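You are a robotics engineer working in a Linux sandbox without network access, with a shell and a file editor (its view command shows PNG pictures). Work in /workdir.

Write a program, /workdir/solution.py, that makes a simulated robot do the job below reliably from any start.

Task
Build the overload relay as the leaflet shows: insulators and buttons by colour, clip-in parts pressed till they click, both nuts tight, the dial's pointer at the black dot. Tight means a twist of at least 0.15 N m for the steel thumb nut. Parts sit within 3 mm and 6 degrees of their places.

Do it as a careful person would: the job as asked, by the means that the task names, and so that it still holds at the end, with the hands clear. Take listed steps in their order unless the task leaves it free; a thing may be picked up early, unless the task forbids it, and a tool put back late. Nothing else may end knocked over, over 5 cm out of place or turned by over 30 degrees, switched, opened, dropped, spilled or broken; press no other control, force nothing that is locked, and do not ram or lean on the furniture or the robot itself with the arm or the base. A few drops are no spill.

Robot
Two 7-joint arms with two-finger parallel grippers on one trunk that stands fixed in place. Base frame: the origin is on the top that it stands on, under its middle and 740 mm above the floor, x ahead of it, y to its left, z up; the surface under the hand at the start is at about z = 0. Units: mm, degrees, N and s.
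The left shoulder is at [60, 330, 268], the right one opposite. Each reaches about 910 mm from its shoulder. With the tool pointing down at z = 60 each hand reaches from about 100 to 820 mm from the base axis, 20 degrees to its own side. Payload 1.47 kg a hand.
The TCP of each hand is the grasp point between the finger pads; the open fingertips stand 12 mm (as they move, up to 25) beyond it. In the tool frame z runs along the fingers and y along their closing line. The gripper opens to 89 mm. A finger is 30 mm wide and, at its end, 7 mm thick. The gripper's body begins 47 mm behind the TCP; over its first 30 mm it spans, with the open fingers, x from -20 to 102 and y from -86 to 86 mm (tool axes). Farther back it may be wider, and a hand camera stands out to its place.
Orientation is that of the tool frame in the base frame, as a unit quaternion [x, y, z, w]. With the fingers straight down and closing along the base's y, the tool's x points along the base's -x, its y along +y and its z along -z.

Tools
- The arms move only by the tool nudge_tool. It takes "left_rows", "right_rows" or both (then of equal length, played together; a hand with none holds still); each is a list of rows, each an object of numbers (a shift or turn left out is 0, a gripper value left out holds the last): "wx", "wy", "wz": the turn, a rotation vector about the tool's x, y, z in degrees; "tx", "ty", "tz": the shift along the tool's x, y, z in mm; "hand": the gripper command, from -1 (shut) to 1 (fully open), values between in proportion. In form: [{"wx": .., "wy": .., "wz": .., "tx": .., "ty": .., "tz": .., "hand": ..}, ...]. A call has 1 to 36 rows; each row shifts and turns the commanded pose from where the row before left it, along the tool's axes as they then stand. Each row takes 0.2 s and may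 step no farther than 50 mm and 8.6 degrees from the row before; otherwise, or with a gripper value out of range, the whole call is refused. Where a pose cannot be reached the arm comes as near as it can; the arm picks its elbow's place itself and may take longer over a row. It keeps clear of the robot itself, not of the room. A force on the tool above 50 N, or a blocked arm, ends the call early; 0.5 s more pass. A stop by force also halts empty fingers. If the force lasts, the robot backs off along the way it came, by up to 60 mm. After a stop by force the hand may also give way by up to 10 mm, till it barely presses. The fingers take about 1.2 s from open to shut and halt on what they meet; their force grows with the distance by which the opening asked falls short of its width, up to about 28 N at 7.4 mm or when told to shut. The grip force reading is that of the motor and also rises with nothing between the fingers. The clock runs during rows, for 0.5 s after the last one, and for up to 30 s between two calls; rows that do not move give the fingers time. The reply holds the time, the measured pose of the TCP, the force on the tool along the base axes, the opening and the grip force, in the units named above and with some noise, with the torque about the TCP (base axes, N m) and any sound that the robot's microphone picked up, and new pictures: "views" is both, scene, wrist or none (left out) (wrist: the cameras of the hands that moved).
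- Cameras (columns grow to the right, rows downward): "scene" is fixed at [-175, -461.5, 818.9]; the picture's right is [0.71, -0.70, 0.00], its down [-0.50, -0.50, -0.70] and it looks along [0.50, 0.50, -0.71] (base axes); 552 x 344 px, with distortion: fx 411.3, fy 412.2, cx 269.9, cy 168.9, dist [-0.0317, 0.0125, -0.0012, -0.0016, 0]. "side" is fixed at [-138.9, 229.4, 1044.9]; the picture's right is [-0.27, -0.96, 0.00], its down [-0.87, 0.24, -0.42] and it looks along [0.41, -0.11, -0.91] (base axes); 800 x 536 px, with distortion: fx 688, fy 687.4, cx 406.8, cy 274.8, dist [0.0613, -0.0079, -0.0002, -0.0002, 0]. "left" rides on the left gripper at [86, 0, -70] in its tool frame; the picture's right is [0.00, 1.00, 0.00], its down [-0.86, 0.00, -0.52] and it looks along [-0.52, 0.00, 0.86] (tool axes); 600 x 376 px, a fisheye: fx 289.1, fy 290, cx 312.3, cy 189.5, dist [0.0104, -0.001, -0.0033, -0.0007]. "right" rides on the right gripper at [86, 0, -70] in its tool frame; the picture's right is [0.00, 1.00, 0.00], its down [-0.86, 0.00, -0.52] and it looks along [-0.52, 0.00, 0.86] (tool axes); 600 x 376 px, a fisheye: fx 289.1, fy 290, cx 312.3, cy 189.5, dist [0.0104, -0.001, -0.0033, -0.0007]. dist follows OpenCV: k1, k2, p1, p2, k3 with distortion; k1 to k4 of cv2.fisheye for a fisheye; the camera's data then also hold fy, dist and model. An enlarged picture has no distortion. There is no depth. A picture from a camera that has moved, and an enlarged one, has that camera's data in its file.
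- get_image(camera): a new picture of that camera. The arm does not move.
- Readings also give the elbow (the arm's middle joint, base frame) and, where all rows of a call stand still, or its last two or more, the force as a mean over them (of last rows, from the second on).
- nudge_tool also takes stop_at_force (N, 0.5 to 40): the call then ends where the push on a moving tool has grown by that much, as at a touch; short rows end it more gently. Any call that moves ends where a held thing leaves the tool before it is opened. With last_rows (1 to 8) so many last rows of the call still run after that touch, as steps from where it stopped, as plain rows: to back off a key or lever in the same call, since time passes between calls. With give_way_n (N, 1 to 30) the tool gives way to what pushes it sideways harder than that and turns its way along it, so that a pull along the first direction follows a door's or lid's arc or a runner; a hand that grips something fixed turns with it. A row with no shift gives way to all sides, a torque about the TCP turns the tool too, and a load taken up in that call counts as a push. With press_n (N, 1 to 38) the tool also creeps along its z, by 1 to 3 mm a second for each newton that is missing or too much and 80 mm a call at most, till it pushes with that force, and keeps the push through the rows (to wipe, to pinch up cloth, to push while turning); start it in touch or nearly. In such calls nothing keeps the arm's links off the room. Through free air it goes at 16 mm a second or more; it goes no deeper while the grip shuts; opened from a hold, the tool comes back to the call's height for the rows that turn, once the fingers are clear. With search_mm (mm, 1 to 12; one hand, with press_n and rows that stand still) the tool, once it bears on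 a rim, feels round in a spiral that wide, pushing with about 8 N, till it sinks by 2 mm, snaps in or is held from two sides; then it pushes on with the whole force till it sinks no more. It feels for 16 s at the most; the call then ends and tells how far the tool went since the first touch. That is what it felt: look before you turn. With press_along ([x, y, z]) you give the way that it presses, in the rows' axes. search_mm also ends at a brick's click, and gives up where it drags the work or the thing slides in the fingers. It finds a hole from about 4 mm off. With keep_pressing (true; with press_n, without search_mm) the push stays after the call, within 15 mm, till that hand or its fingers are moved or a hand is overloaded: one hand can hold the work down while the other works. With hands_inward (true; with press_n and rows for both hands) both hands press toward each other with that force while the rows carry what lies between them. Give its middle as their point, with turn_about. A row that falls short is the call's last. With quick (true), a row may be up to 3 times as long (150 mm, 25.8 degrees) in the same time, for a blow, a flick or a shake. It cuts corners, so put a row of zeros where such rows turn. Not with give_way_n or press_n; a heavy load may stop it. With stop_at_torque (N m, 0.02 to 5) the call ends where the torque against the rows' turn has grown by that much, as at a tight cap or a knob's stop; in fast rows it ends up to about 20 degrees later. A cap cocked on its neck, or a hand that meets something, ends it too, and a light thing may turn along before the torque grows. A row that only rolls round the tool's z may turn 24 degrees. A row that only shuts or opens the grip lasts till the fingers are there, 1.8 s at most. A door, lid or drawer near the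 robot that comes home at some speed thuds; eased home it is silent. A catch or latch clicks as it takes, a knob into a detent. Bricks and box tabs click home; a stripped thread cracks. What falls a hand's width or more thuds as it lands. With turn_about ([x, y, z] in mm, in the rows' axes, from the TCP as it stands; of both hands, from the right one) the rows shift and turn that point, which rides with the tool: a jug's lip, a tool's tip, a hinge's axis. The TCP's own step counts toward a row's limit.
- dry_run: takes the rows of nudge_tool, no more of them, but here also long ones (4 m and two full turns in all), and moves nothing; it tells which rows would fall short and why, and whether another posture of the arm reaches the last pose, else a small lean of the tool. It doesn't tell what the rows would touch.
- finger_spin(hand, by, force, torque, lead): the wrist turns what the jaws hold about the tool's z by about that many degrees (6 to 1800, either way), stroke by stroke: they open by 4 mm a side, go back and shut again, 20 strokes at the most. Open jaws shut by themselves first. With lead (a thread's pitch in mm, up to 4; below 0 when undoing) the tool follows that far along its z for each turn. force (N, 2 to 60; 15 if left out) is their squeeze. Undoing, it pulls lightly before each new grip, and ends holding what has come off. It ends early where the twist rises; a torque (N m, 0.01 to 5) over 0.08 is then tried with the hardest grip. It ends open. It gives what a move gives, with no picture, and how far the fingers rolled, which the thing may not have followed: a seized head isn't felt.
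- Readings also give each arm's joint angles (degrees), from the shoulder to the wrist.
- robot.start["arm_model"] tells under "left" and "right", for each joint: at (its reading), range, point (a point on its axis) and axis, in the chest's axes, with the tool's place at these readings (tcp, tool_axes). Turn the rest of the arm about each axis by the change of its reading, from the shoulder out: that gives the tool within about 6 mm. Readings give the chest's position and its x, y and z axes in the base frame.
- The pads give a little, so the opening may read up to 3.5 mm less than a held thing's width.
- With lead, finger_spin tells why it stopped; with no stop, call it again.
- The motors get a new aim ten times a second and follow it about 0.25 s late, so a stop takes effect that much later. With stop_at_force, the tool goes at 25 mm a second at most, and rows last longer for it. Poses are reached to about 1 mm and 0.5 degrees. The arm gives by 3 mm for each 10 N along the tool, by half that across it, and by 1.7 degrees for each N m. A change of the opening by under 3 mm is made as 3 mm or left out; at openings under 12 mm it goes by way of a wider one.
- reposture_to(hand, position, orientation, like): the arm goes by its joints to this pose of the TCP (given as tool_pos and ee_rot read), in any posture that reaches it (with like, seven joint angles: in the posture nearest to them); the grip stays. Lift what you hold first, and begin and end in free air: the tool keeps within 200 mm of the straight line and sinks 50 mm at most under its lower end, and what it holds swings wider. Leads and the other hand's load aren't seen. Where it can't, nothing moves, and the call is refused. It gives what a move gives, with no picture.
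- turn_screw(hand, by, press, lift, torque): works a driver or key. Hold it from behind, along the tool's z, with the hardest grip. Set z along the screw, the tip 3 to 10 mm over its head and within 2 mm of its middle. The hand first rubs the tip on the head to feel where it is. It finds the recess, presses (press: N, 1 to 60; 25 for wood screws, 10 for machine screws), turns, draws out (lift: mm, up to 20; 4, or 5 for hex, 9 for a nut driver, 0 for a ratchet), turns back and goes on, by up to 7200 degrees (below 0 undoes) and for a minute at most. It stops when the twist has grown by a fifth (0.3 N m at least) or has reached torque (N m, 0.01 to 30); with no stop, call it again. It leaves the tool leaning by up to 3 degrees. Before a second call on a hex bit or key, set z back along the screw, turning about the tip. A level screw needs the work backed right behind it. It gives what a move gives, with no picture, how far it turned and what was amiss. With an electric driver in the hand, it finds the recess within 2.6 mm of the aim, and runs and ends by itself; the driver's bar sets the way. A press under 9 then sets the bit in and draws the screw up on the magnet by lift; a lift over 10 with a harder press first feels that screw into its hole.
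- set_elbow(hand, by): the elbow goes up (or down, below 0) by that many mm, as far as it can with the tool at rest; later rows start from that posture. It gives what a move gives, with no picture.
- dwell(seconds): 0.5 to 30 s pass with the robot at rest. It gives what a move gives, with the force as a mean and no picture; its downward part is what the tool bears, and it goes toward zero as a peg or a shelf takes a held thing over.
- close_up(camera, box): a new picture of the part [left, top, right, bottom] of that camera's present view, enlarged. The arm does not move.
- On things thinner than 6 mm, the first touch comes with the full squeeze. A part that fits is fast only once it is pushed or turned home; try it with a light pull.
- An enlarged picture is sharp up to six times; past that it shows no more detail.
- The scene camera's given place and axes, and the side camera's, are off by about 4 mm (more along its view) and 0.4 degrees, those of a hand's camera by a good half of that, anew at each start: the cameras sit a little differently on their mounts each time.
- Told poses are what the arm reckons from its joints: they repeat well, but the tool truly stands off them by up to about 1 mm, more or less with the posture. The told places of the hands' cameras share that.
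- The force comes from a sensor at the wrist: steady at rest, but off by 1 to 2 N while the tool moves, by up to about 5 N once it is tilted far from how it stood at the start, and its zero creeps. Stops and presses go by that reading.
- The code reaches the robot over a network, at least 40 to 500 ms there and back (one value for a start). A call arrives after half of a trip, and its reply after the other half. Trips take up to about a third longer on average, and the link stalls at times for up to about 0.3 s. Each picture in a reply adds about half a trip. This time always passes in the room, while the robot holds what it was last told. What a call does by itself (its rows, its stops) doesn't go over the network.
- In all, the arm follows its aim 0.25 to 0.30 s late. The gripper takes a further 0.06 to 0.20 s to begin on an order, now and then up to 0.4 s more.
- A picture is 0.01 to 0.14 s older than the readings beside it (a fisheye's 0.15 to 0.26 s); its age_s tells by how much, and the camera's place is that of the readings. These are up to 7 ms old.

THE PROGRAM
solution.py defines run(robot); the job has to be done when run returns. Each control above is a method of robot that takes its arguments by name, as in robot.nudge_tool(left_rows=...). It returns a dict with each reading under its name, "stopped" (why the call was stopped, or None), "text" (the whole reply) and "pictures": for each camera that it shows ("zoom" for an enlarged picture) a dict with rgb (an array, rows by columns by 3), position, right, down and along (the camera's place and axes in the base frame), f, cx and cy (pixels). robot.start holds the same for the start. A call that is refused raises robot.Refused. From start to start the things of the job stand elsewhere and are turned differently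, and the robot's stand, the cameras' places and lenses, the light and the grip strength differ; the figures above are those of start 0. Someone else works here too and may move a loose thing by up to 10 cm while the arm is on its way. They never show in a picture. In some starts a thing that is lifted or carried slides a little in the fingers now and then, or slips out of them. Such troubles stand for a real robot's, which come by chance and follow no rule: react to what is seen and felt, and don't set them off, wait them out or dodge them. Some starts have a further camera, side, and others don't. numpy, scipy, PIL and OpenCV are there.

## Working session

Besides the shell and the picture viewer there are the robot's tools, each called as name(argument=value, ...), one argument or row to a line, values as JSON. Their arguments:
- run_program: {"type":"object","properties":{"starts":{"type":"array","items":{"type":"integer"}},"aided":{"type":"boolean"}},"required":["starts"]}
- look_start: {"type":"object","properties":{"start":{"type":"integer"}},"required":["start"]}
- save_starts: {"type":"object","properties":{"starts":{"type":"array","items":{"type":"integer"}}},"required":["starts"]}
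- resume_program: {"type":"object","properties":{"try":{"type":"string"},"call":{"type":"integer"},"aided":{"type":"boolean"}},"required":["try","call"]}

Start 0 reads:
time_s: 0.0
left_tool_pos: [416.5, 202.1, 298.7]
left_ee_rot: [0.0, 1.0, 0.0, 0.0]
left_force: [0.0, 0.0, 0.0]
left_torque: [0.0, 0.0, 0.0]
left_finger_gap: 88.8
left_finger_force: 0.2
left_joint angles: [71.5, -27.8, -42.1, 124.1, -18.7, 77.9, -143.0]
left_elbow: [61.0, 438.0, 545.1]
right_tool_pos: [458.8, -210.0, 278.7]
right_ee_rot: [-0.001, 1.0, 0.0, 0.0]
right_force: [0.0, 0.0, 0.0]
right_torque: [0.0, 0.0, 0.0]
right_finger_gap: 88.8
right_finger_force: 0.1
right_joint angles: [94.7, -33.4, -63.1, 119.4, -30.1, 78.9, -137.7]
right_elbow: [118.1, -467.0, 525.9]
chest position: [0.2, -0.0, 268.1]
chest axes: [[1.0, 0.0002, 0.0], [-0.0002, 1.0, 0.0], [0.0, 0.0, 1.0]]
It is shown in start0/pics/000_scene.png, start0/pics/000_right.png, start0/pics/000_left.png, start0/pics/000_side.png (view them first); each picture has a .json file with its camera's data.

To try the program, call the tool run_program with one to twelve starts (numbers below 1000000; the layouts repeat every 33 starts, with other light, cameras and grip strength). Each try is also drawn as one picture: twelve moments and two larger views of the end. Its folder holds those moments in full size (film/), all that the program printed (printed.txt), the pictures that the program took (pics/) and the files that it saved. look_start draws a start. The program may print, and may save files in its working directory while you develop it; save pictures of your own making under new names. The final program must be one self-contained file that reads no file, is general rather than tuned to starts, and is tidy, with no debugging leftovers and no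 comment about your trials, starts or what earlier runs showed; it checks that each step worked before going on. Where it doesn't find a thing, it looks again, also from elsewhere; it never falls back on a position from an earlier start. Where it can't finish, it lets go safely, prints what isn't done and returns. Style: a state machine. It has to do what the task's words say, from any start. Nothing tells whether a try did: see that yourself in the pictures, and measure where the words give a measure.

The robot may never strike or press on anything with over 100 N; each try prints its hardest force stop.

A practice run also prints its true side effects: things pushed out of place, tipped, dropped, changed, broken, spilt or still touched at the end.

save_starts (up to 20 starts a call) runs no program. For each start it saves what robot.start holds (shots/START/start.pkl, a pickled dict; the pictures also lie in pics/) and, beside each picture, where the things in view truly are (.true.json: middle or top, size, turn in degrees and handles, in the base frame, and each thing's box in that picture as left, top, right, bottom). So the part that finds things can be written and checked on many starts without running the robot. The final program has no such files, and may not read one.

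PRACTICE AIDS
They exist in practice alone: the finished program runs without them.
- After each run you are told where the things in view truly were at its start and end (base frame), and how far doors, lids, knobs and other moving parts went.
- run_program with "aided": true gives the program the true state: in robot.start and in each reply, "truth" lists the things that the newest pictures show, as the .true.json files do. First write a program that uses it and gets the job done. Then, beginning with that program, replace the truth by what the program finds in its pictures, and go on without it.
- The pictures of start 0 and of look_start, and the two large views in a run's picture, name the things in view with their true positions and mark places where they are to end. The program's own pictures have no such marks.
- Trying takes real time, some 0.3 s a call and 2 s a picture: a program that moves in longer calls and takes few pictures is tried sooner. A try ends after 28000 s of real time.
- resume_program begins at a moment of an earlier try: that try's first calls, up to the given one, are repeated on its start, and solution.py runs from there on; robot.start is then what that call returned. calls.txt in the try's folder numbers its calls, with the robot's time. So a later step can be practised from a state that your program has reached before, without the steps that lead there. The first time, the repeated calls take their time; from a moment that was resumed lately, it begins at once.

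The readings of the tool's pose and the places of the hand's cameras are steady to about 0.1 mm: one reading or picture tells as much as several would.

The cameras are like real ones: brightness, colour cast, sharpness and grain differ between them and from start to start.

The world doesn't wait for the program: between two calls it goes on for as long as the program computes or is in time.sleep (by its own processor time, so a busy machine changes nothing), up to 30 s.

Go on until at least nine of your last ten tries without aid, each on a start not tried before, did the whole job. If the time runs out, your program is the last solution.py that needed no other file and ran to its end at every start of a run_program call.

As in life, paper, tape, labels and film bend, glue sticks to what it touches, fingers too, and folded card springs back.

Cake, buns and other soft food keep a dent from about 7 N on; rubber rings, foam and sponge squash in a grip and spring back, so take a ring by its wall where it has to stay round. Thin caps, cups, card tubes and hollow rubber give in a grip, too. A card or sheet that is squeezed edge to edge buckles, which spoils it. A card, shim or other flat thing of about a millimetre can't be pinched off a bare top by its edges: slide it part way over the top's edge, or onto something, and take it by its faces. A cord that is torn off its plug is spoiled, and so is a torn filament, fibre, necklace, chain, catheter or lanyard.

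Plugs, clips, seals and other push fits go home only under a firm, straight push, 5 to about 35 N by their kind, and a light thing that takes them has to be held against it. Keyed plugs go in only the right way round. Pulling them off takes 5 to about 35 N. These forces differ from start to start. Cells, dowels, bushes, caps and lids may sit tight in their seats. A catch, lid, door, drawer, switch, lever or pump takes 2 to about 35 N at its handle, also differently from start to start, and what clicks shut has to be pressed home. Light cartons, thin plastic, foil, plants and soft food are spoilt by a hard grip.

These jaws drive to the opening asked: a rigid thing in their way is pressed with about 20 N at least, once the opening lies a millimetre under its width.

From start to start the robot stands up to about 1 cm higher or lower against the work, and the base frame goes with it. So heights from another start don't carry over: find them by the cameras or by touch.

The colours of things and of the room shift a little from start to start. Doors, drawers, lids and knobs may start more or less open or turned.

```bash
cd /workdir; ls -laR . | head -50; cat start0/pics/*.json; nproc; free -g; python3 -c "import cv2, scipy, numpy; print(cv2.__version__, scipy.__version__, numpy.__version__)"; pip list 2>/dev/null
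```

```text
.:
total 16
drwxr-xr-x  4 agent agent 4096 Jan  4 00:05 .
drwxr-xr-x 22 root  root  4096 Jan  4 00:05 ..
drwxr-xr-x  2 agent agent 4096 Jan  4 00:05 pics
drwxr-xr-x  3 agent agent 4096 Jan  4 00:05 start0

./pics:
total 8
drwxr-xr-x 2 agent agent 4096 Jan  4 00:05 .
drwxr-xr-x 4 agent agent 4096 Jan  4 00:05 ..

./start0:
total 12
drwxr-xr-x 3 agent agent 4096 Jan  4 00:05 .
drwxr-xr-x 4 agent agent 4096 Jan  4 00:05 ..
drwxr-xr-x 2 agent agent 4096 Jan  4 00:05 pics

./start0/pics:
total 1452
drwxr-xr-x 2 agent agent   4096 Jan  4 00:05 .
drwxr-xr-x 3 agent agent   4096 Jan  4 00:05 ..
-rw-r--r-- 1 agent agent    270 Jan  1  1970 000_left.json
-rw-r--r-- 1 agent agent 377138 Jan  1  1970 000_left.png
-rw-r--r-- 1 agent agent    269 Jan  1  1970 000_right.json
-rw-r--r-- 1 agent agent 280445 Jan  1  1970 000_right.png
-rw-r--r-- 1 agent agent    276 Jan  1  1970 000_scene.json
-rw-r--r-- 1 agent agent 283807 Jan  1  1970 000_scene.png
-rw-r--r-- 1 agent agent    278 Jan  1  1970 000_side.json
-rw-r--r-- 1 agent agent 509414 Jan  1  1970 000_side.png
{"position": [331.3, 202.1, 369.2], "right": [-0.0016, 1.0, -0.0008], "down": [0.8561, 0.0018, 0.5169], "along": [0.5169, 0.0002, -0.8561], "f": 289.1, "cx": 312.3, "cy": 189.5, "fy": 290.0, "dist": [0.0104, -0.001, -0.0033, -0.0007], "model": "fisheye", "age_s": 0.186}{"position": [371.9, -210.2, 348.0], "right": [-0.0018, 1.0, -0.0007], "down": [0.8562, 0.002, 0.5166], "along": [0.5166, 0.0003, -0.8562], "f": 289.1, "cx": 312.3, "cy": 189.5, "fy": 290.0, "dist": [0.0104, -0.001, -0.0033, -0.0007], "model": "fisheye", "age_s": 0.22}{"position": [-175.0, -461.5, 818.9], "right": [0.7097, -0.7045, 0.0], "down": [-0.5003, -0.5039, -0.7041], "along": [0.4961, 0.4997, -0.7101], "f": 411.3, "cx": 269.9, "cy": 168.9, "fy":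 412.2, "dist": [-0.0317, 0.0125, -0.0012, -0.0016, 0], "model": "radial", "age_s": 0.07}{"position": [-138.9, 229.4, 1044.9], "right": [-0.2681, -0.9634, 0.0], "down": [-0.8727, 0.2428, -0.4237], "along": [0.4082, -0.1136, -0.9058], "f": 688.0, "cx": 406.8, "cy": 274.8, "fy": 687.4, "dist": [0.0613, -0.0079, -0.0002, -0.0002, 0], "model": "radial", "age_s": 0.107}2
               total        used        free      shared  buff/cache   available
Mem:               3           0           3           0           0           3
Swap:              0           0           0
4.12.0 1.16.1 2.3.5
```

View /workdir/start0/pics/000_scene.png

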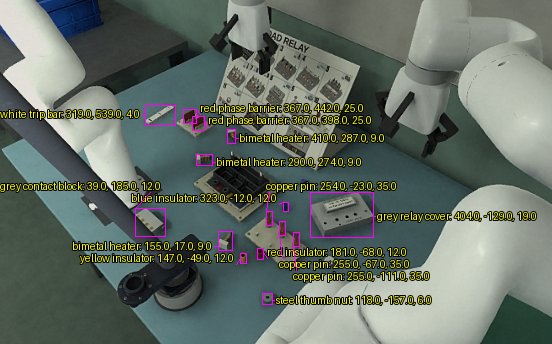

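View /workdir/start0/pics/000_right.png

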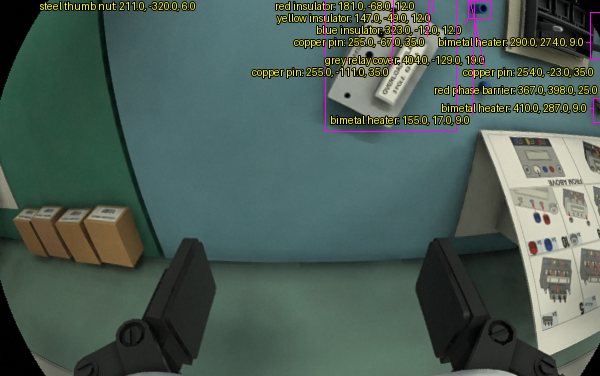

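View /workdir/start0/pics/000_left.png

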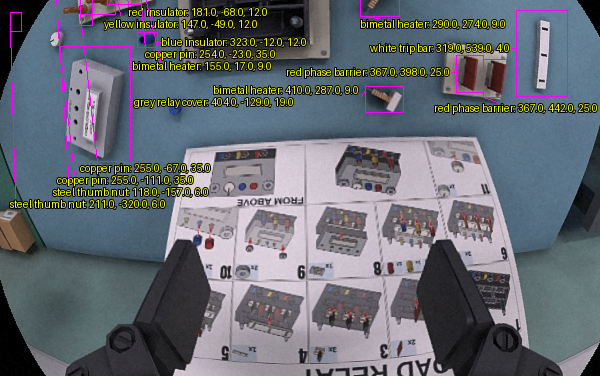

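View /workdir/start0/pics/000_side.png

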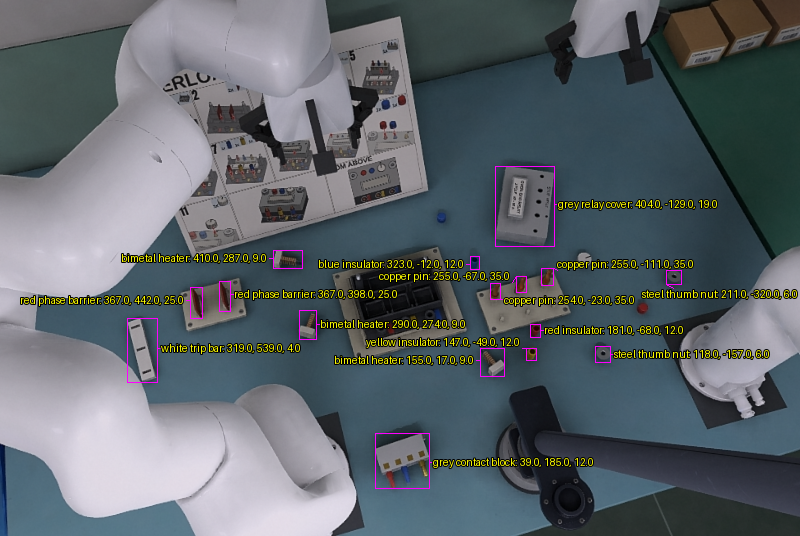

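save_starts(
  starts=[0,1,2,3,4,5,6,7,8,9,10,11,12,13,14,15,16,17,18,19],
)

```text
shots/0: start.pkl, pics/000_scene.true.json, pics/000_right.true.json, pics/000_left.true.json, pics/000_side.true.json
shots/1: start.pkl, pics/000_scene.true.json, pics/000_right.true.json, pics/000_left.true.json, pics/000_side.true.json
shots/2: start.pkl, pics/000_scene.true.json, pics/000_right.true.json, pics/000_left.true.json, pics/000_side.true.json
shots/3: start.pkl, pics/000_scene.true.json, pics/000_right.true.json, pics/000_left.true.json, pics/000_side.true.json
shots/4: start.pkl, pics/000_scene.true.json, pics/000_right.true.json, pics/000_left.true.json, pics/000_side.true.json
shots/5: start.pkl, pics/000_scene.true.json, pics/000_right.true.json, pics/000_left.true.json, pics/000_side.true.json
shots/6: start.pkl, pics/000_scene.true.json, pics/000_right.true.json, pics/000_left.true.json, pics/000_side.true.json
shots/7: start.pkl, pics/000_scene.true.json, pics/000_right.true.json, pics/000_left.true.json, pics/000_side.true.json
shots/8: start.pkl, pics/000_scene.true.json, pics/000_right.true.json, pics/000_left.true.json, pics/000_side.true.json
shots/9: start.pkl, pics/000_scene.true.json, pics/000_right.true.json, pics/000_left.true.json, pics/000_side.true.json
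shots/10: start.pkl, pics/000_scene.true.json, pics/000_right.true.json, pics/000_left.true.json, pics/000_side.true.json
shots/11: start.pkl, pics/000_scene.true.json, pics/000_right.true.json, pics/000_left.true.json, pics/000_side.true.json
shots/12: start.pkl, pics/000_scene.true.json, pics/000_right.true.json, pics/000_left.true.json, pics/000_side.true.json
shots/13: start.pkl, pics/000_scene.true.json, pics/000_right.true.json, pics/000_left.true.json, pics/000_side.true.json
shots/14: start.pkl, pics/000_scene.true.json, pics/000_right.true.json, pics/000_left.true.json, pics/000_side.true.json
shots/15: start.pkl, pics/000_scene.true.json, pics/000_right.true.json, pics/000_left.true.json, pics/000_side.true.json
shots/16: start.pkl, pics/000_scene.true.json, pics/000_right.true.json, pics/000_left.true.json, pics/000_side.true.json
shots/17: start.pkl, pics/000_scene.true.json, pics/000_right.true.json, pics/000_left.true.json, pics/000_side.true.json
shots/18: start.pkl, pics/000_scene.true.json, pics/000_right.true.json, pics/000_left.true.json, pics/000_side.true.json
shots/19: start.pkl, pics/000_scene.true.json, pics/000_right.true.json, pics/000_left.true.json, pics/000_side.true.json
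```

save_starts(
  starts=[20,21,22,23,24,25,26,27,28,29,30,31,32,33,34,35,36,37,38,39],
)

```text
shots/20: start.pkl, pics/000_scene.true.json, pics/000_right.true.json, pics/000_left.true.json, pics/000_side.true.json
shots/21: start.pkl, pics/000_scene.true.json, pics/000_right.true.json, pics/000_left.true.json, pics/000_side.true.json
shots/22: start.pkl, pics/000_scene.true.json, pics/000_right.true.json, pics/000_left.true.json, pics/000_side.true.json
shots/23: start.pkl, pics/000_scene.true.json, pics/000_right.true.json, pics/000_left.true.json, pics/000_side.true.json
shots/24: start.pkl, pics/000_scene.true.json, pics/000_right.true.json, pics/000_left.true.json, pics/000_side.true.json
shots/25: start.pkl, pics/000_scene.true.json, pics/000_right.true.json, pics/000_left.true.json, pics/000_side.true.json
shots/26: start.pkl, pics/000_scene.true.json, pics/000_right.true.json, pics/000_left.true.json, pics/000_side.true.json
shots/27: start.pkl, pics/000_scene.true.json, pics/000_right.true.json, pics/000_left.true.json, pics/000_side.true.json
shots/28: start.pkl, pics/000_scene.true.json, pics/000_right.true.json, pics/000_left.true.json, pics/000_side.true.json
shots/29: start.pkl, pics/000_scene.true.json, pics/000_right.true.json, pics/000_left.true.json, pics/000_side.true.json
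shots/30: start.pkl, pics/000_scene.true.json, pics/000_right.true.json, pics/000_left.true.json, pics/000_side.true.json
shots/31: start.pkl, pics/000_scene.true.json, pics/000_right.true.json, pics/000_left.true.json, pics/000_side.true.json
shots/32: start.pkl, pics/000_scene.true.json, pics/000_right.true.json, pics/000_left.true.json, pics/000_side.true.json
shots/33: start.pkl, pics/000_scene.true.json, pics/000_right.true.json, pics/000_left.true.json, pics/000_side.true.json
shots/34: start.pkl, pics/000_scene.true.json, pics/000_right.true.json, pics/000_left.true.json, pics/000_side.true.json
shots/35: start.pkl, pics/000_scene.true.json, pics/000_right.true.json, pics/000_left.true.json, pics/000_side.true.json
shots/36: start.pkl, pics/000_scene.true.json, pics/000_right.true.json, pics/000_left.true.json, pics/000_side.true.json
shots/37: start.pkl, pics/000_scene.true.json, pics/000_right.true.json, pics/000_left.true.json, pics/000_side.true.json
shots/38: start.pkl, pics/000_scene.true.json, pics/000_right.true.json, pics/000_left.true.json, pics/000_side.true.json
shots/39: start.pkl, pics/000_scene.true.json, pics/000_right.true.json, pics/000_left.true.json, pics/000_side.true.json
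```

```bash
cd /workdir; ls shots/0 shots/0/pics; cat shots/0/pics/000_side.true.json; echo; python3 -c "
import pickle
d=pickle.load(open('shots/0/start.pkl','rb'))
for k,v in d.items():
    if k=='pictures':
        for c,p in v.items(): print(c,{a:(b.shape if a=='rgb' else b) for a,b in p.items()})
    else: print(k,repr(v))
"
```

```text
shots/0:
pics
start.pkl

shots/0/pics:
000_left.json
000_left.png
000_left.true.json
000_right.json
000_right.png
000_right.true.json
000_scene.json
000_scene.png
000_scene.true.json
000_side.json
000_side.png
000_side.true.json
{"time_s": 0.0, "things": [{"name": "red insulator", "centre": [181.0, -68.0, 12.0], "size": [13.0, 12.0, 24.0], "yaw": 142.0, "tilt": 0, "foot_top_z": [0.0, 24.0], "box": [530, 324, 540, 337]}, {"name": "yellow insulator", "centre": [147.0, -49.0, 12.0], "size": [13.0, 12.0, 24.0], "yaw": -48.0, "tilt": 0, "foot_top_z": [0.0, 24.0], "box": [526, 348, 536, 360]}, {"name": "blue insulator", "centre": [323.0, -12.0, 12.0], "size": [13.0, 12.0, 24.0], "yaw": 18.0, "tilt": 0, "foot_top_z": [0.0, 24.0], "box": [470, 256, 479, 269]}, {"name": "red phase barrier", "centre": [367.0, 442.0, 25.0], "size": [3.0, 40.0, 34.0], "yaw": -89.0, "tilt": 0, "foot_top_z": [8.0, 42.0], "box": [190, 287, 202, 318]}, {"name": "red phase barrier", "centre": [367.0, 398.0, 25.0], "size": [3.0, 40.0, 34.0], "yaw": -89.0, "tilt": 0, "foot_top_z": [8.0, 42.0], "box": [219, 281, 230, 311]}, {"name": "white trip bar", "centre": [319.0, 539.0, 4.0], "size": [104.0, 20.0, 8.0], "yaw": 6.0, "tilt": 0, "foot_top_z": [0.0, 8.0], "box": [127, 318, 157, 382]}, {"name": "grey relay cover", "centre": [404.0, -129.0, 19.0], "size": [132.0, 84.0, 39.0], "yaw": 154.0, "tilt": 0, "foot_top_z": [0.0, 39.0], "box": [495, 166, 554, 246]}, {"name": "bimetal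 heater", "centre": [290.0, 274.0, 9.0], "size": [24.0, 20.0, 44.0], "yaw": 59.0, "tilt": 95, "foot_top_z": [-3.0, 20.0], "box": [299, 310, 316, 339]}, {"name": "copper pin", "centre": [254.0, -23.0, 35.0], "size": [13.0, 13.0, 54.0], "yaw": -89.0, "tilt": 0, "foot_top_z": [8.0, 62.0], "box": [490, 283, 500, 299]}, {"name": "bimetal heater", "centre": [410.0, 287.0, 9.0], "size": [24.0, 20.0, 44.0], "yaw": -23.0, "tilt": 95, "foot_top_z": [-3.0, 20.0], "box": [273, 250, 302, 268]}, {"name": "copper pin", "centre": [255.0, -67.0, 35.0], "size": [13.0, 13.0, 54.0], "yaw": -89.0, "tilt": 0, "foot_top_z": [8.0, 62.0], "box": [516, 276, 526, 292]}, {"name": "bimetal heater", "centre": [155.0, 17.0, 9.0], "size": [24.0, 20.0, 44.0], "yaw": 109.0, "tilt": 95, "foot_top_z": [-3.0, 20.0], "box": [480, 348, 504, 376]}, {"name": "copper pin", "centre": [255.0, -111.0, 35.0], "size": [13.0, 13.0, 54.0], "yaw": -89.0, "tilt": 0, "foot_top_z": [8.0, 62.0], "box": [541, 268, 553, 285]}, {"name": "grey contact block", "centre": [39.0, 185.0, 12.0], "size": [76.0, 24.0, 59.0], "yaw": -87.0, "tilt": 90, "foot_top_z": [0.0, 24.0], "box": [375, 433, 429, 488]}, {"name": "steel thumb nut", "centre": [118.0, -157.0, 6.0], "size": [22.0, 21.0, 12.0], "yaw": -76.0, "tilt": 0, "foot_top_z": [0.0, 12.0], "box": [595, 346, 610, 362]}, {"name": "steel thumb nut", "centre": [211.0, -320.0, 6.0], "size": [22.0, 21.0, 12.0], "yaw": -147.0, "tilt": 0, "foot_top_z": [0.0, 12.0], "box": [666, 270, 681, 284]}]}
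stopped None
text 'time_s: 0.0\nleft_tool_pos: [416.5, 202.1, 298.7]\nleft_ee_rot: [0.0, 1.0, 0.0, 0.0]\nleft_force: [0.0, 0.0, 0.0]\nleft_torque: [0.0, 0.0, 0.0]\nleft_finger_gap: 88.8\nleft_finger_force: 0.2\nleft_joint angles: [71.5, -27.8, -42.1, 124.1, -18.7, 77.9, -143.0]\nleft_elbow: [61.0, 438.0, 545.1]\nright_tool_pos: [458.8, -210.0, 278.7]\nright_ee_rot: [-0.001, 1.0, 0.0, 0.0]\nright_force: [0.0, 0.0, 0.0]\nright_torque: [0.0, 0.0, 0.0]\nright_finger_gap: 88.8\nright_finger_force: 0.1\nright_joint angles: [94.7, -33.4, -63.1, 119.4, -30.1, 78.9, -137.7]\nright_elbow: [118.1, -467.0, 525.9]\nchest position: [0.2, -0.0, 268.1]\nchest axes: [[1.0, 0.0002, 0.0], [-0.0002, 1.0, 0.0], [0.0, 0.0, 1.0]]'
time_s 0.0
left_tool_pos [416.5, 202.1, 298.7]
left_ee_rot [0.0, 1.0, 0.0, 0.0]
left_force [0.0, 0.0, 0.0]
left_torque [0.0, 0.0, 0.0]
left_finger_gap 88.8
left_finger_force 0.2
left_joint angles [71.5, -27.8, -42.1, 124.1, -18.7, 77.9, -143.0]
left_elbow [61.0, 438.0, 545.1]
right_tool_pos [458.8, -210.0, 278.7]
right_ee_rot [-0.001, 1.0, 0.0, 0.0]
right_force [0.0, 0.0, 0.0]
right_torque [0.0, 0.0, 0.0]
right_finger_gap 88.8
right_finger_force 0.1
right_joint angles [94.7, -33.4, -63.1, 119.4, -30.1, 78.9, -137.7]
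right_elbow [118.1, -467.0, 525.9]
chest position [0.2, -0.0, 268.1]
chest axes [[1.0, 0.0002, 0.0], [-0.0002, 1.0, 0.0], [0.0, 0.0, 1.0]]
scene {'position': array([-175. , -461.5,  818.9]), 'right': array([ 0.7097, -0.7045,  0.    ]), 'down': array([-0.5003, -0.5039, -0.7041]), 'along': array([ 0.4961,  0.4997, -0.7101]), 'f': 411.3, 'cx': 269.9, 'cy': 168.9, 'fy': 412.2, 'dist': array([-0.0317,  0.0125, -0.0012, -0.0016,  0.    ]), 'model': 'radial', 'age_s': 0.07, 'rgb': (344, 552, 3)}
right {'position': array([ 371.9, -210.2,  348. ]), 'right': array([-1.8e-03,  1.0e+00, -7.0e-04]), 'down': array([0.8562, 0.002 , 0.5166]), 'along': array([ 5.166e-01,  3.000e-04, -8.562e-01]), 'f': 289.1, 'cx': 312.3, 'cy': 189.5, 'fy': 290.0, 'dist': array([ 0.0104, -0.001 , -0.0033, -0.0007]), 'model': 'fisheye', 'age_s': 0.22, 'rgb': (376, 600, 3)}
left {'position': array([331.3, 202.1, 369.2]), 'right': array([-1.6e-03,  1.0e+00, -8.0e-04]), 'down': array([0.8561, 0.0018, 0.5169]), 'along': array([ 5.169e-01,  2.000e-04, -8.561e-01]), 'f': 289.1, 'cx': 312.3, 'cy': 189.5, 'fy': 290.0, 'dist': array([ 0.0104, -0.001 , -0.0033, -0.0007]), 'model': 'fisheye', 'age_s': 0.186, 'rgb': (376, 600, 3)}
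side {'position': array([-138.9,  229.4, 1044.9]), 'right': array([-0.2681, -0.9634,  0.    ]), 'down': array([-0.8727,  0.2428, -0.4237]), 'along': array([ 0.4082, -0.1136, -0.9058]), 'f': 688.0, 'cx': 406.8, 'cy': 274.8, 'fy': 687.4, 'dist': array([ 0.0613, -0.0079, -0.0002, -0.0002,  0.    ]), 'model': 'radial', 'age_s': 0.107, 'rgb': (536, 800, 3)}
arm_model {'left': {'at': [71.5, -27.83, -42.07, 124.13, -18.65, 77.9, -143.02], 'range': [[-175.0, 175.0], [-116.0, 118.0], [-175.0, 175.0], [-3.0, 181.0], [-175.0, 175.0], [-95.0, 178.0], [-175.0, 175.0]], 'point': [[60.0, 330.0, 0.0], [60.0, 330.0, 0.0], [16.6, 459.7, 259.2], [60.9, 438.2, 277.3], [355.8, 247.5, 277.5], [355.8, 247.5, 277.5], [416.5, 201.8, 180.5]], 'axis': [[0.0, 0.0, -1.0], [0.9483, 0.3174, 0.0], [0.1482, -0.4427, -0.8844], [0.5159, 0.7975, -0.3128], [-0.7816, 0.5876, 0.2093], [0.6009, 0.7993, -0.0001], [-0.0003, 0.0003, 1.0]], 'slides': [False, False, False, False, False, False, False], 'tcp': [416.6, 201.8, 30.7], 'tool_axes': [[-1.0, -0.0007, -0.0003], [-0.0007, 1.0, -0.0003], [0.0003, -0.0003, -1.0]]}, 'right': {'at': [94.68, -33.44, -63.13, 119.39, -30.09, 78.89, -137.73], 'range': [[-175.0, 175.0], [-116.0, 118.0], [-175.0, 175.0], [-3.0, 181.0], [-175.0, 175.0], [-95.0, 178.0], [-175.0, 175.0]], 'point': [[60.0, -330.0, 0.0], [60.0, -330.0, 0.0], [73.2, -490.9, 244.5], [118.2, -467.4, 257.6], [402.5, -261.2, 257.5], [402.5, -261.2, 257.5], [458.7, -210.0, 160.5]], 'axis': [[0.0, 0.0, 1.0], [-0.9967, -0.0817, 0.0], [0.045, -0.5492, 0.8345], [-0.5112, 0.705, 0.4916], [0.7257, 0.6605, -0.1926], [-0.6732, 0.7395, -0.0005], [0.0004, -0.0003, -1.0]], 'slides': [False, False, False, False, False, False, False], 'tcp': [458.8, -210.1, 10.7], 'tool_axes': [[-1.0, -0.0008, -0.0004], [-0.0008, 1.0, -0.0003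], [0.0004, -0.0003, -1.0]]}}
```

```bash
cd /workdir; mkdir -p dev; cat > dev/truth.py <<'E'
import json,glob,pickle
def truth(s):
    seen={}
    for f in glob.glob(f'/workdir/shots/{s}/pics/*.true.json'):
        for t in json.load(open(f))['things']:
            seen[(t['name'],tuple(t.get('centre',t.get('top',[]))))]=t
    return [seen[k] for k in sorted(seen)]
def start(s): return pickle.load(open(f'/workdir/shots/{s}/start.pkl','rb'))
E
cd dev; python3 -c "
from truth import *
for s in [0,1,2,3,33,34]:
    print(s, start(s)['left_tool_pos'],start(s)['right_tool_pos'],start(s)['chest position'], [ (k,list(p['position'])) for k,p in start(s)['pictures'].items() if k in ('scene','side')])
    for t in truth(s): print('  ',{k:v for k,v in t.items() if k not in('box',)})
" | sed 's/np.float64//g'
```

```text
0 [416.5, 202.1, 298.7] [458.8, -210.0, 278.7] [0.2, -0.0, 268.1] [('scene', [(-175.0), (-461.5), (818.9)]), ('side', [(-138.9), (229.4), (1044.9)])]
   {'name': 'bimetal heater', 'centre': [155.0, 17.0, 9.0], 'size': [24.0, 20.0, 44.0], 'yaw': 109.0, 'tilt': 95, 'foot_top_z': [-3.0, 20.0]}
   {'name': 'bimetal heater', 'centre': [290.0, 274.0, 9.0], 'size': [24.0, 20.0, 44.0], 'yaw': 59.0, 'tilt': 95, 'foot_top_z': [-3.0, 20.0]}
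   {'name': 'bimetal heater', 'centre': [410.0, 287.0, 9.0], 'size': [24.0, 20.0, 44.0], 'yaw': -23.0, 'tilt': 95, 'foot_top_z': [-3.0, 20.0]}
   {'name': 'blue insulator', 'centre': [323.0, -12.0, 12.0], 'size': [13.0, 12.0, 24.0], 'yaw': 18.0, 'tilt': 0, 'foot_top_z': [0.0, 24.0]}
   {'name': 'copper pin', 'centre': [254.0, -23.0, 35.0], 'size': [13.0, 13.0, 54.0], 'yaw': -89.0, 'tilt': 0, 'foot_top_z': [8.0, 62.0]}
   {'name': 'copper pin', 'centre': [255.0, -111.0, 35.0], 'size': [13.0, 13.0, 54.0], 'yaw': -89.0, 'tilt': 0, 'foot_top_z': [8.0, 62.0]}
   {'name': 'copper pin', 'centre': [255.0, -67.0, 35.0], 'size': [13.0, 13.0, 54.0], 'yaw': -89.0, 'tilt': 0, 'foot_top_z': [8.0, 62.0]}
   {'name': 'grey contact block', 'centre': [39.0, 185.0, 12.0], 'size': [76.0, 24.0, 59.0], 'yaw': -87.0, 'tilt': 90, 'foot_top_z': [0.0, 24.0]}
   {'name': 'grey relay cover', 'centre': [404.0, -129.0, 19.0], 'size': [132.0, 84.0, 39.0], 'yaw': 154.0, 'tilt': 0, 'foot_top_z': [0.0, 39.0]}
   {'name': 'red insulator', 'centre': [181.0, -68.0, 12.0], 'size': [13.0, 12.0, 24.0], 'yaw': 142.0, 'tilt': 0, 'foot_top_z': [0.0, 24.0]}
   {'name': 'red phase barrier', 'centre': [367.0, 398.0, 25.0], 'size': [3.0, 40.0, 34.0], 'yaw': -89.0, 'tilt': 0, 'foot_top_z': [8.0, 42.0]}
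   {'name': 'red phase barrier', 'centre': [367.0, 442.0, 25.0], 'size': [3.0, 40.0, 34.0], 'yaw': -89.0, 'tilt': 0, 'foot_top_z': [8.0, 42.0]}
   {'name': 'steel thumb nut', 'centre': [118.0, -157.0, 6.0], 'size': [22.0, 21.0, 12.0], 'yaw': -76.0, 'tilt': 0, 'foot_top_z': [0.0, 12.0]}
   {'name': 'steel thumb nut', 'centre': [211.0, -320.0, 6.0], 'size': [22.0, 21.0, 12.0], 'yaw': -147.0, 'tilt': 0, 'foot_top_z': [0.0, 12.0]}
   {'name': 'white trip bar', 'centre': [319.0, 539.0, 4.0], 'size': [104.0, 20.0, 8.0], 'yaw': 6.0, 'tilt': 0, 'foot_top_z': [0.0, 8.0]}
   {'name': 'yellow insulator', 'centre': [147.0, -49.0, 12.0], 'size': [13.0, 12.0, 24.0], 'yaw': -48.0, 'tilt': 0, 'foot_top_z': [0.0, 24.0]}
1 [462.7, -11.0, 345.3] [460.9, -476.1, 299.7] [-0.1, 0.0, 268.0] [('scene', [(317.5), (775.0), (672.4)]), ('side', [(24.1), (-97.6), (1161.0)])]
   {'name': 'bimetal heater', 'centre': [121.0, -109.0, 2.0], 'size': [24.0, 20.0, 44.0], 'yaw': -56.0, 'tilt': 95, 'foot_top_z': [-9.0, 14.0]}
   {'name': 'bimetal heater', 'centre': [166.0, 66.0, 2.0], 'size': [24.0, 20.0, 44.0], 'yaw': 113.0, 'tilt': 95, 'foot_top_z': [-9.0, 14.0]}
   {'name': 'bimetal heater', 'centre': [410.0, -140.0, 2.0], 'size': [24.0, 20.0, 44.0], 'yaw': -77.0, 'tilt': 95, 'foot_top_z': [-9.0, 14.0]}
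   {'name': 'blue insulator', 'centre': [121.0, -154.0, 5.0], 'size': [13.0, 12.0, 24.0], 'yaw': -161.0, 'tilt': 0, 'foot_top_z': [-7.0, 17.0]}
   {'name': 'copper pin', 'centre': [275.0, -225.0, 28.0], 'size': [13.0, 13.0, 54.0], 'yaw': -88.0, 'tilt': 0, 'foot_top_z': [1.0, 55.0]}
   {'name': 'copper pin', 'centre': [277.0, -269.0, 28.0], 'size': [13.0, 13.0, 54.0], 'yaw': -88.0, 'tilt': 0, 'foot_top_z': [1.0, 55.0]}
   {'name': 'copper pin', 'centre': [278.0, -313.0, 28.0], 'size': [13.0, 13.0, 54.0], 'yaw': -88.0, 'tilt': 0, 'foot_top_z': [1.0, 55.0]}
   {'name': 'grey contact block', 'centre': [501.0, 297.0, 5.0], 'size': [76.0, 24.0, 59.0], 'yaw': 28.0, 'tilt': 90, 'foot_top_z': [-7.0, 17.0]}
   {'name': 'grey relay cover', 'centre': [485.0, -419.0, 13.0], 'size': [132.0, 84.0, 39.0], 'yaw': -115.0, 'tilt': 0, 'foot_top_z': [-7.0, 32.0]}
   {'name': 'red insulator', 'centre': [120.0, -226.0, 5.0], 'size': [13.0, 12.0, 24.0], 'yaw': 72.0, 'tilt': 0, 'foot_top_z': [-7.0, 17.0]}
   {'name': 'red phase barrier', 'centre': [379.0, 242.0, 18.0], 'size': [3.0, 40.0, 34.0], 'yaw': -88.0, 'tilt': 0, 'foot_top_z': [1.0, 35.0]}
   {'name': 'red phase barrier', 'centre': [380.0, 198.0, 18.0], 'size': [3.0, 40.0, 34.0], 'yaw': -88.0, 'tilt': 0, 'foot_top_z': [1.0, 35.0]}
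   {'name': 'steel thumb nut', 'centre': [191.0, -475.0, 0.0], 'size': [22.0, 21.0, 12.0], 'yaw': -131.0, 'tilt': 0, 'foot_top_z': [-7.0, 6.0]}
   {'name': 'steel thumb nut', 'centre': [365.0, -354.0, 0.0], 'size': [22.0, 21.0, 12.0], 'yaw': -53.0, 'tilt': 0, 'foot_top_z': [-7.0, 6.0]}
   {'name': 'white trip bar', 'centre': [435.0, 89.0, -3.0], 'size': [104.0, 20.0, 8.0], 'yaw': -56.0, 'tilt': 0, 'foot_top_z': [-7.0, 1.0]}
   {'name': 'yellow insulator', 'centre': [194.0, -323.0, 5.0], 'size': [13.0, 12.0, 24.0], 'yaw': -121.0, 'tilt': 0, 'foot_top_z': [-7.0, 17.0]}
2 [498.2, -26.0, 262.0] [382.1, -514.4, 301.6] [0.2, -0.1, 267.8] [('scene', [(-200.1), (148.1), (923.0)]), ('side', [(324.9), (-296.7), (1427.8)])]
   {'name': 'bimetal heater', 'centre': [155.0, -111.0, -1.0], 'size': [24.0, 20.0, 44.0], 'yaw': -130.0, 'tilt': 95, 'foot_top_z': [-13.0, 11.0]}
   {'name': 'bimetal heater', 'centre': [285.0, 82.0, -1.0], 'size': [24.0, 20.0, 44.0], 'yaw': 170.0, 'tilt': 95, 'foot_top_z': [-13.0, 11.0]}
   {'name': 'bimetal heater', 'centre': [323.0, 205.0, -1.0], 'size': [24.0, 20.0, 44.0], 'yaw': 100.0, 'tilt': 95, 'foot_top_z': [-13.0, 11.0]}
   {'name': 'blue insulator', 'centre': [425.0, -209.0, 2.0], 'size': [13.0, 12.0, 24.0], 'yaw': -106.0, 'tilt': 0, 'foot_top_z': [-10.0, 14.0]}
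   {'name': 'copper pin', 'centre': [310.0, -248.0, 25.0], 'size': [13.0, 13.0, 54.0], 'yaw': -87.0, 'tilt': 0, 'foot_top_z': [-2.0, 52.0]}
   {'name': 'copper pin', 'centre': [313.0, -292.0, 25.0], 'size': [13.0, 13.0, 54.0], 'yaw': -87.0, 'tilt': 0, 'foot_top_z': [-2.0, 52.0]}
   {'name': 'copper pin', 'centre': [315.0, -336.0, 25.0], 'size': [13.0, 13.0, 54.0], 'yaw': -87.0, 'tilt': 0, 'foot_top_z': [-2.0, 52.0]}
   {'name': 'grey contact block', 'centre': [431.0, 64.0, 2.0], 'size': [76.0, 24.0, 59.0], 'yaw': 165.0, 'tilt': 90, 'foot_top_z': [-10.0, 14.0]}
   {'name': 'grey relay cover', 'centre': [179.0, -480.0, 10.0], 'size': [132.0, 84.0, 39.0], 'yaw': 40.0, 'tilt': 0, 'foot_top_z': [-10.0, 29.0]}
   {'name': 'red insulator', 'centre': [151.0, -250.0, 2.0], 'size': [13.0, 12.0, 24.0], 'yaw': -121.0, 'tilt': 0, 'foot_top_z': [-10.0, 14.0]}
   {'name': 'red phase barrier', 'centre': [404.0, 221.0, 15.0], 'size': [3.0, 40.0, 34.0], 'yaw': -87.0, 'tilt': 0, 'foot_top_z': [-2.0, 32.0]}
   {'name': 'red phase barrier', 'centre': [407.0, 177.0, 15.0], 'size': [3.0, 40.0, 34.0], 'yaw': -87.0, 'tilt': 0, 'foot_top_z': [-2.0, 32.0]}
   {'name': 'steel thumb nut', 'centre': [400.0, -387.0, -4.0], 'size': [22.0, 21.0, 12.0], 'yaw': -50.0, 'tilt': 0, 'foot_top_z': [-10.0, 3.0]}
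   {'name': 'steel thumb nut', 'centre': [431.0, -446.0, -4.0], 'size': [22.0, 21.0, 12.0], 'yaw': -93.0, 'tilt': 0, 'foot_top_z': [-10.0, 3.0]}
   {'name': 'white trip bar', 'centre': [210.0, 80.0, -6.0], 'size': [104.0, 20.0, 8.0], 'yaw': 135.0, 'tilt': 0, 'foot_top_z': [-10.0, -2.0]}
   {'name': 'yellow insulator', 'centre': [491.0, -302.0, 2.0], 'size': [13.0, 12.0, 24.0], 'yaw': -69.0, 'tilt': 0, 'foot_top_z': [-10.0, 14.0]}
3 [462.6, -11.2, 263.0] [68.0, -730.3, 303.0] [0.1, -0.0, 268.1] [('scene', [(563.7), (-1021.6), (641.8)]), ('side', [(-290.1), (-1007.9), (483.4)])]
   {'name': 'bimetal heater', 'centre': [171.0, -283.0, 4.0], 'size': [24.0, 20.0, 44.0], 'yaw': 67.0, 'tilt': 95, 'foot_top_z': [-8.0, 15.0]}
   {'name': 'bimetal heater', 'centre': [359.0, 105.0, 4.0], 'size': [24.0, 20.0, 44.0], 'yaw': -134.0, 'tilt': 95, 'foot_top_z': [-8.0, 15.0]}
   {'name': 'bimetal heater', 'centre': [379.0, -40.0, 4.0], 'size': [24.0, 20.0, 44.0], 'yaw': -119.0, 'tilt': 95, 'foot_top_z': [-8.0, 15.0]}
   {'name': 'blue insulator', 'centre': [242.0, -282.0, 7.0], 'size': [13.0, 12.0, 24.0], 'yaw': 99.0, 'tilt': 0, 'foot_top_z': [-5.0, 19.0]}
   {'name': 'copper pin', 'centre': [211.0, -315.0, 30.0], 'size': [13.0, 13.0, 54.0], 'yaw': -86.0, 'tilt': 0, 'foot_top_z': [3.0, 57.0]}
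   {'name': 'copper pin', 'centre': [214.0, -359.0, 30.0], 'size': [13.0, 13.0, 54.0], 'yaw': -86.0, 'tilt': 0, 'foot_top_z': [3.0, 57.0]}
   {'name': 'copper pin', 'centre': [216.0, -403.0, 30.0], 'size': [13.0, 13.0, 54.0], 'yaw': -86.0, 'tilt': 0, 'foot_top_z': [3.0, 57.0]}
   {'name': 'grey contact block', 'centre': [252.0, 2.0, 7.0], 'size': [76.0, 24.0, 59.0], 'yaw': 151.0, 'tilt': 90, 'foot_top_z': [-5.0, 19.0]}
   {'name': 'grey relay cover', 'centre': [333.0, -359.0, 14.0], 'size': [132.0, 84.0, 39.0], 'yaw': 96.0, 'tilt': 0, 'foot_top_z': [-5.0, 34.0]}
   {'name': 'red insulator', 'centre': [263.0, -360.0, 7.0], 'size': [13.0, 12.0, 24.0], 'yaw': 140.0, 'tilt': 0, 'foot_top_z': [-5.0, 19.0]}
   {'name': 'red phase barrier', 'centre': [302.0, 154.0, 20.0], 'size': [3.0, 40.0, 34.0], 'yaw': -86.0, 'tilt': 0, 'foot_top_z': [3.0, 37.0]}
   {'name': 'red phase barrier', 'centre': [305.0, 110.0, 20.0], 'size': [3.0, 40.0, 34.0], 'yaw': -86.0, 'tilt': 0, 'foot_top_z': [3.0, 37.0]}
   {'name': 'steel thumb nut', 'centre': [161.0, -514.0, 1.0], 'size': [22.0, 21.0, 12.0], 'yaw': -169.0, 'tilt': 0, 'foot_top_z': [-5.0, 7.0]}
   {'name': 'steel thumb nut', 'centre': [206.0, -473.0, 1.0], 'size': [22.0, 21.0, 12.0], 'yaw': 98.0, 'tilt': 0, 'foot_top_z': [-5.0, 7.0]}
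   {'name': 'white trip bar', 'centre': [61.0, -172.0, -1.0], 'size': [104.0, 20.0, 8.0], 'yaw': -98.0, 'tilt': 0, 'foot_top_z': [-5.0, 3.0]}
   {'name': 'yellow insulator', 'centre': [254.0, -446.0, 7.0], 'size': [13.0, 12.0, 24.0], 'yaw': 165.0, 'tilt': 0, 'foot_top_z': [-5.0, 19.0]}
33 [433.4, 261.8, 331.0] [426.6, -179.8, 256.7] [-0.1, -0.2, 268.0] [('scene', [(-162.9), (-414.2), (864.0)]), ('side', [(40.2), (158.9), (1101.4)])]
   {'name': 'bimetal heater', 'centre': [155.0, 17.0, 8.0], 'size': [24.0, 20.0, 44.0], 'yaw': 109.0, 'tilt': 95, 'foot_top_z': [-4.0, 19.0]}
   {'name': 'bimetal heater', 'centre': [290.0, 274.0, 8.0], 'size': [24.0, 20.0, 44.0], 'yaw': 59.0, 'tilt': 95, 'foot_top_z': [-4.0, 19.0]}
   {'name': 'bimetal heater', 'centre': [410.0, 287.0, 8.0], 'size': [24.0, 20.0, 44.0], 'yaw': -23.0, 'tilt': 95, 'foot_top_z': [-4.0, 19.0]}
   {'name': 'blue insulator', 'centre': [323.0, -12.0, 11.0], 'size': [13.0, 12.0, 24.0], 'yaw': 18.0, 'tilt': 0, 'foot_top_z': [-1.0, 23.0]}
   {'name': 'copper pin', 'centre': [254.0, -23.0, 34.0], 'size': [13.0, 13.0, 54.0], 'yaw': -89.0, 'tilt': 0, 'foot_top_z': [7.0, 61.0]}
   {'name': 'copper pin', 'centre': [255.0, -111.0, 34.0], 'size': [13.0, 13.0, 54.0], 'yaw': -89.0, 'tilt': 0, 'foot_top_z': [7.0, 61.0]}
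   {'name': 'copper pin', 'centre': [255.0, -67.0, 34.0], 'size': [13.0, 13.0, 54.0], 'yaw': -89.0, 'tilt': 0, 'foot_top_z': [7.0, 61.0]}
   {'name': 'grey contact block', 'centre': [39.0, 185.0, 11.0], 'size': [76.0, 24.0, 59.0], 'yaw': -87.0, 'tilt': 90, 'foot_top_z': [-1.0, 23.0]}
   {'name': 'grey relay cover', 'centre': [404.0, -129.0, 18.0], 'size': [132.0, 84.0, 39.0], 'yaw': 154.0, 'tilt': 0, 'foot_top_z': [-1.0, 38.0]}
   {'name': 'red insulator', 'centre': [181.0, -68.0, 11.0], 'size': [13.0, 12.0, 24.0], 'yaw': 142.0, 'tilt': 0, 'foot_top_z': [-1.0, 23.0]}
   {'name': 'red phase barrier', 'centre': [367.0, 398.0, 24.0], 'size': [3.0, 40.0, 34.0], 'yaw': -89.0, 'tilt': 0, 'foot_top_z': [7.0, 41.0]}
   {'name': 'red phase barrier', 'centre': [367.0, 442.0, 24.0], 'size': [3.0, 40.0, 34.0], 'yaw': -89.0, 'tilt': 0, 'foot_top_z': [7.0, 41.0]}
   {'name': 'steel thumb nut', 'centre': [118.0, -157.0, 5.0], 'size': [22.0, 21.0, 12.0], 'yaw': -76.0, 'tilt': 0, 'foot_top_z': [-1.0, 11.0]}
   {'name': 'steel thumb nut', 'centre': [211.0, -320.0, 5.0], 'size': [22.0, 21.0, 12.0], 'yaw': -147.0, 'tilt': 0, 'foot_top_z': [-1.0, 11.0]}
   {'name': 'white trip bar', 'centre': [319.0, 539.0, 3.0], 'size': [104.0, 20.0, 8.0], 'yaw': 6.0, 'tilt': 0, 'foot_top_z': [-1.0, 7.0]}
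   {'name': 'yellow insulator', 'centre': [147.0, -49.0, 11.0], 'size': [13.0, 12.0, 24.0], 'yaw': -48.0, 'tilt': 0, 'foot_top_z': [-1.0, 23.0]}
34 [461.5, 26.8, 289.9] [354.7, -297.2, 342.5] [0.0, 0.1, 268.0] [('scene', [(595.9), (-910.3), (1180.1)]), ('side', [(14.3), (-136.8), (1158.8)])]
   {'name': 'bimetal heater', 'centre': [121.0, -109.0, 3.0], 'size': [24.0, 20.0, 44.0], 'yaw': -56.0, 'tilt': 95, 'foot_top_z': [-8.0, 15.0]}
   {'name': 'bimetal heater', 'centre': [166.0, 66.0, 3.0], 'size': [24.0, 20.0, 44.0], 'yaw': 113.0, 'tilt': 95, 'foot_top_z': [-8.0, 15.0]}
   {'name': 'bimetal heater', 'centre': [410.0, -140.0, 3.0], 'size': [24.0, 20.0, 44.0], 'yaw': -77.0, 'tilt': 95, 'foot_top_z': [-8.0, 15.0]}
   {'name': 'blue insulator', 'centre': [121.0, -154.0, 6.0], 'size': [13.0, 12.0, 24.0], 'yaw': -161.0, 'tilt': 0, 'foot_top_z': [-6.0, 18.0]}
   {'name': 'copper pin', 'centre': [275.0, -225.0, 29.0], 'size': [13.0, 13.0, 54.0], 'yaw': -88.0, 'tilt': 0, 'foot_top_z': [2.0, 56.0]}
   {'name': 'copper pin', 'centre': [277.0, -269.0, 29.0], 'size': [13.0, 13.0, 54.0], 'yaw': -88.0, 'tilt': 0, 'foot_top_z': [2.0, 56.0]}
   {'name': 'copper pin', 'centre': [278.0, -313.0, 29.0], 'size': [13.0, 13.0, 54.0], 'yaw': -88.0, 'tilt': 0, 'foot_top_z': [2.0, 56.0]}
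   {'name': 'grey contact block', 'centre': [501.0, 297.0, 6.0], 'size': [76.0, 24.0, 59.0], 'yaw': 28.0, 'tilt': 90, 'foot_top_z': [-6.0, 18.0]}
   {'name': 'grey relay cover', 'centre': [485.0, -419.0, 14.0], 'size': [132.0, 84.0, 39.0], 'yaw': -115.0, 'tilt': 0, 'foot_top_z': [-6.0, 33.0]}
   {'name': 'red insulator', 'centre': [120.0, -226.0, 6.0], 'size': [13.0, 12.0, 24.0], 'yaw': 72.0, 'tilt': 0, 'foot_top_z': [-6.0, 18.0]}
   {'name': 'red phase barrier', 'centre': [379.0, 242.0, 19.0], 'size': [3.0, 40.0, 34.0], 'yaw': -88.0, 'tilt': 0, 'foot_top_z': [2.0, 36.0]}
   {'name': 'red phase barrier', 'centre': [380.0, 198.0, 19.0], 'size': [3.0, 40.0, 34.0], 'yaw': -88.0, 'tilt': 0, 'foot_top_z': [2.0, 36.0]}
   {'name': 'steel thumb nut', 'centre': [191.0, -475.0, 1.0], 'size': [22.0, 21.0, 12.0], 'yaw': -131.0, 'tilt': 0, 'foot_top_z': [-6.0, 7.0]}
   {'name': 'steel thumb nut', 'centre': [365.0, -354.0, 1.0], 'size': [22.0, 21.0, 12.0], 'yaw': -53.0, 'tilt': 0, 'foot_top_z': [-6.0, 7.0]}
   {'name': 'white trip bar', 'centre': [435.0, 89.0, -2.0], 'size': [104.0, 20.0, 8.0], 'yaw': -56.0, 'tilt': 0, 'foot_top_z': [-6.0, 2.0]}
   {'name': 'yellow insulator', 'centre': [194.0, -323.0, 6.0], 'size': [13.0, 12.0, 24.0], 'yaw': -121.0, 'tilt': 0, 'foot_top_z': [-6.0, 18.0]}
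```

View /workdir/shots/0/pics/000_side.png

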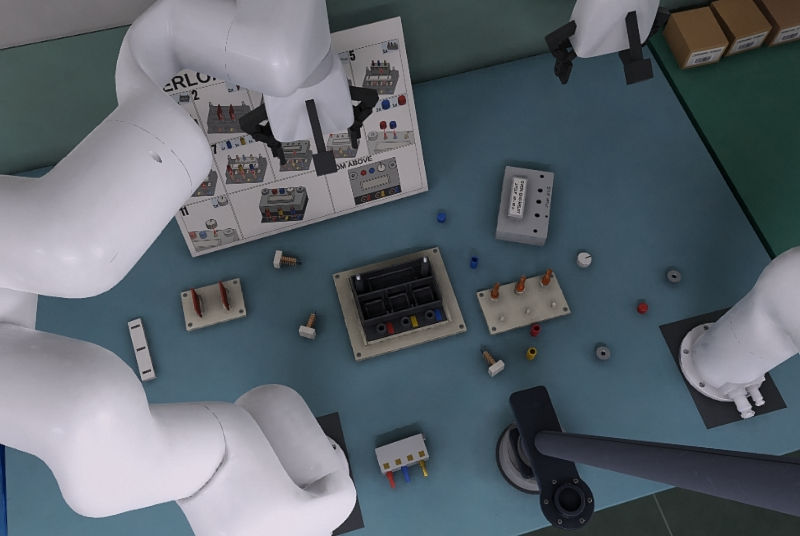

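look_start(
  start=1,
)

```text
time_s: 0.0
left_tool_pos: [462.7, -11.0, 345.3]
left_ee_rot: [0.0, 1.0, 0.0, 0.0]
left_force: [0.0, 0.0, 0.0]
left_torque: [0.0, 0.0, 0.0]
left_finger_gap: 88.7
left_finger_force: 0.1
left_joint angles: [28.7, 10.4, 13.2, 85.2, -2.4, 84.6, -138.1]
left_elbow: [144.9, 270.1, 547.2]
right_tool_pos: [460.9, -476.1, 299.7]
right_ee_rot: [0.0, 1.0, 0.0, -0.001]
right_force: [0.0, 0.0, 0.0]
right_torque: [0.0, 0.0, 0.0]
right_finger_gap: 88.7
right_finger_force: 0.1
right_joint angles: [-69.3, -14.5, 44.1, 115.6, 10.3, 75.2, 151.2]
right_elbow: [81.1, -283.0, 560.9]
chest position: [-0.1, 0.0, 268.0]
chest axes: [[1.0, -0.0004, 0.0], [0.0004, 1.0, 0.0], [0.0, 0.0, 1.0]]
pictures: runs/003_start1/pics/000_scene.png, runs/003_start1/pics/000_right.png, runs/003_start1/pics/000_left.png, runs/003_start1/pics/000_side.png
```

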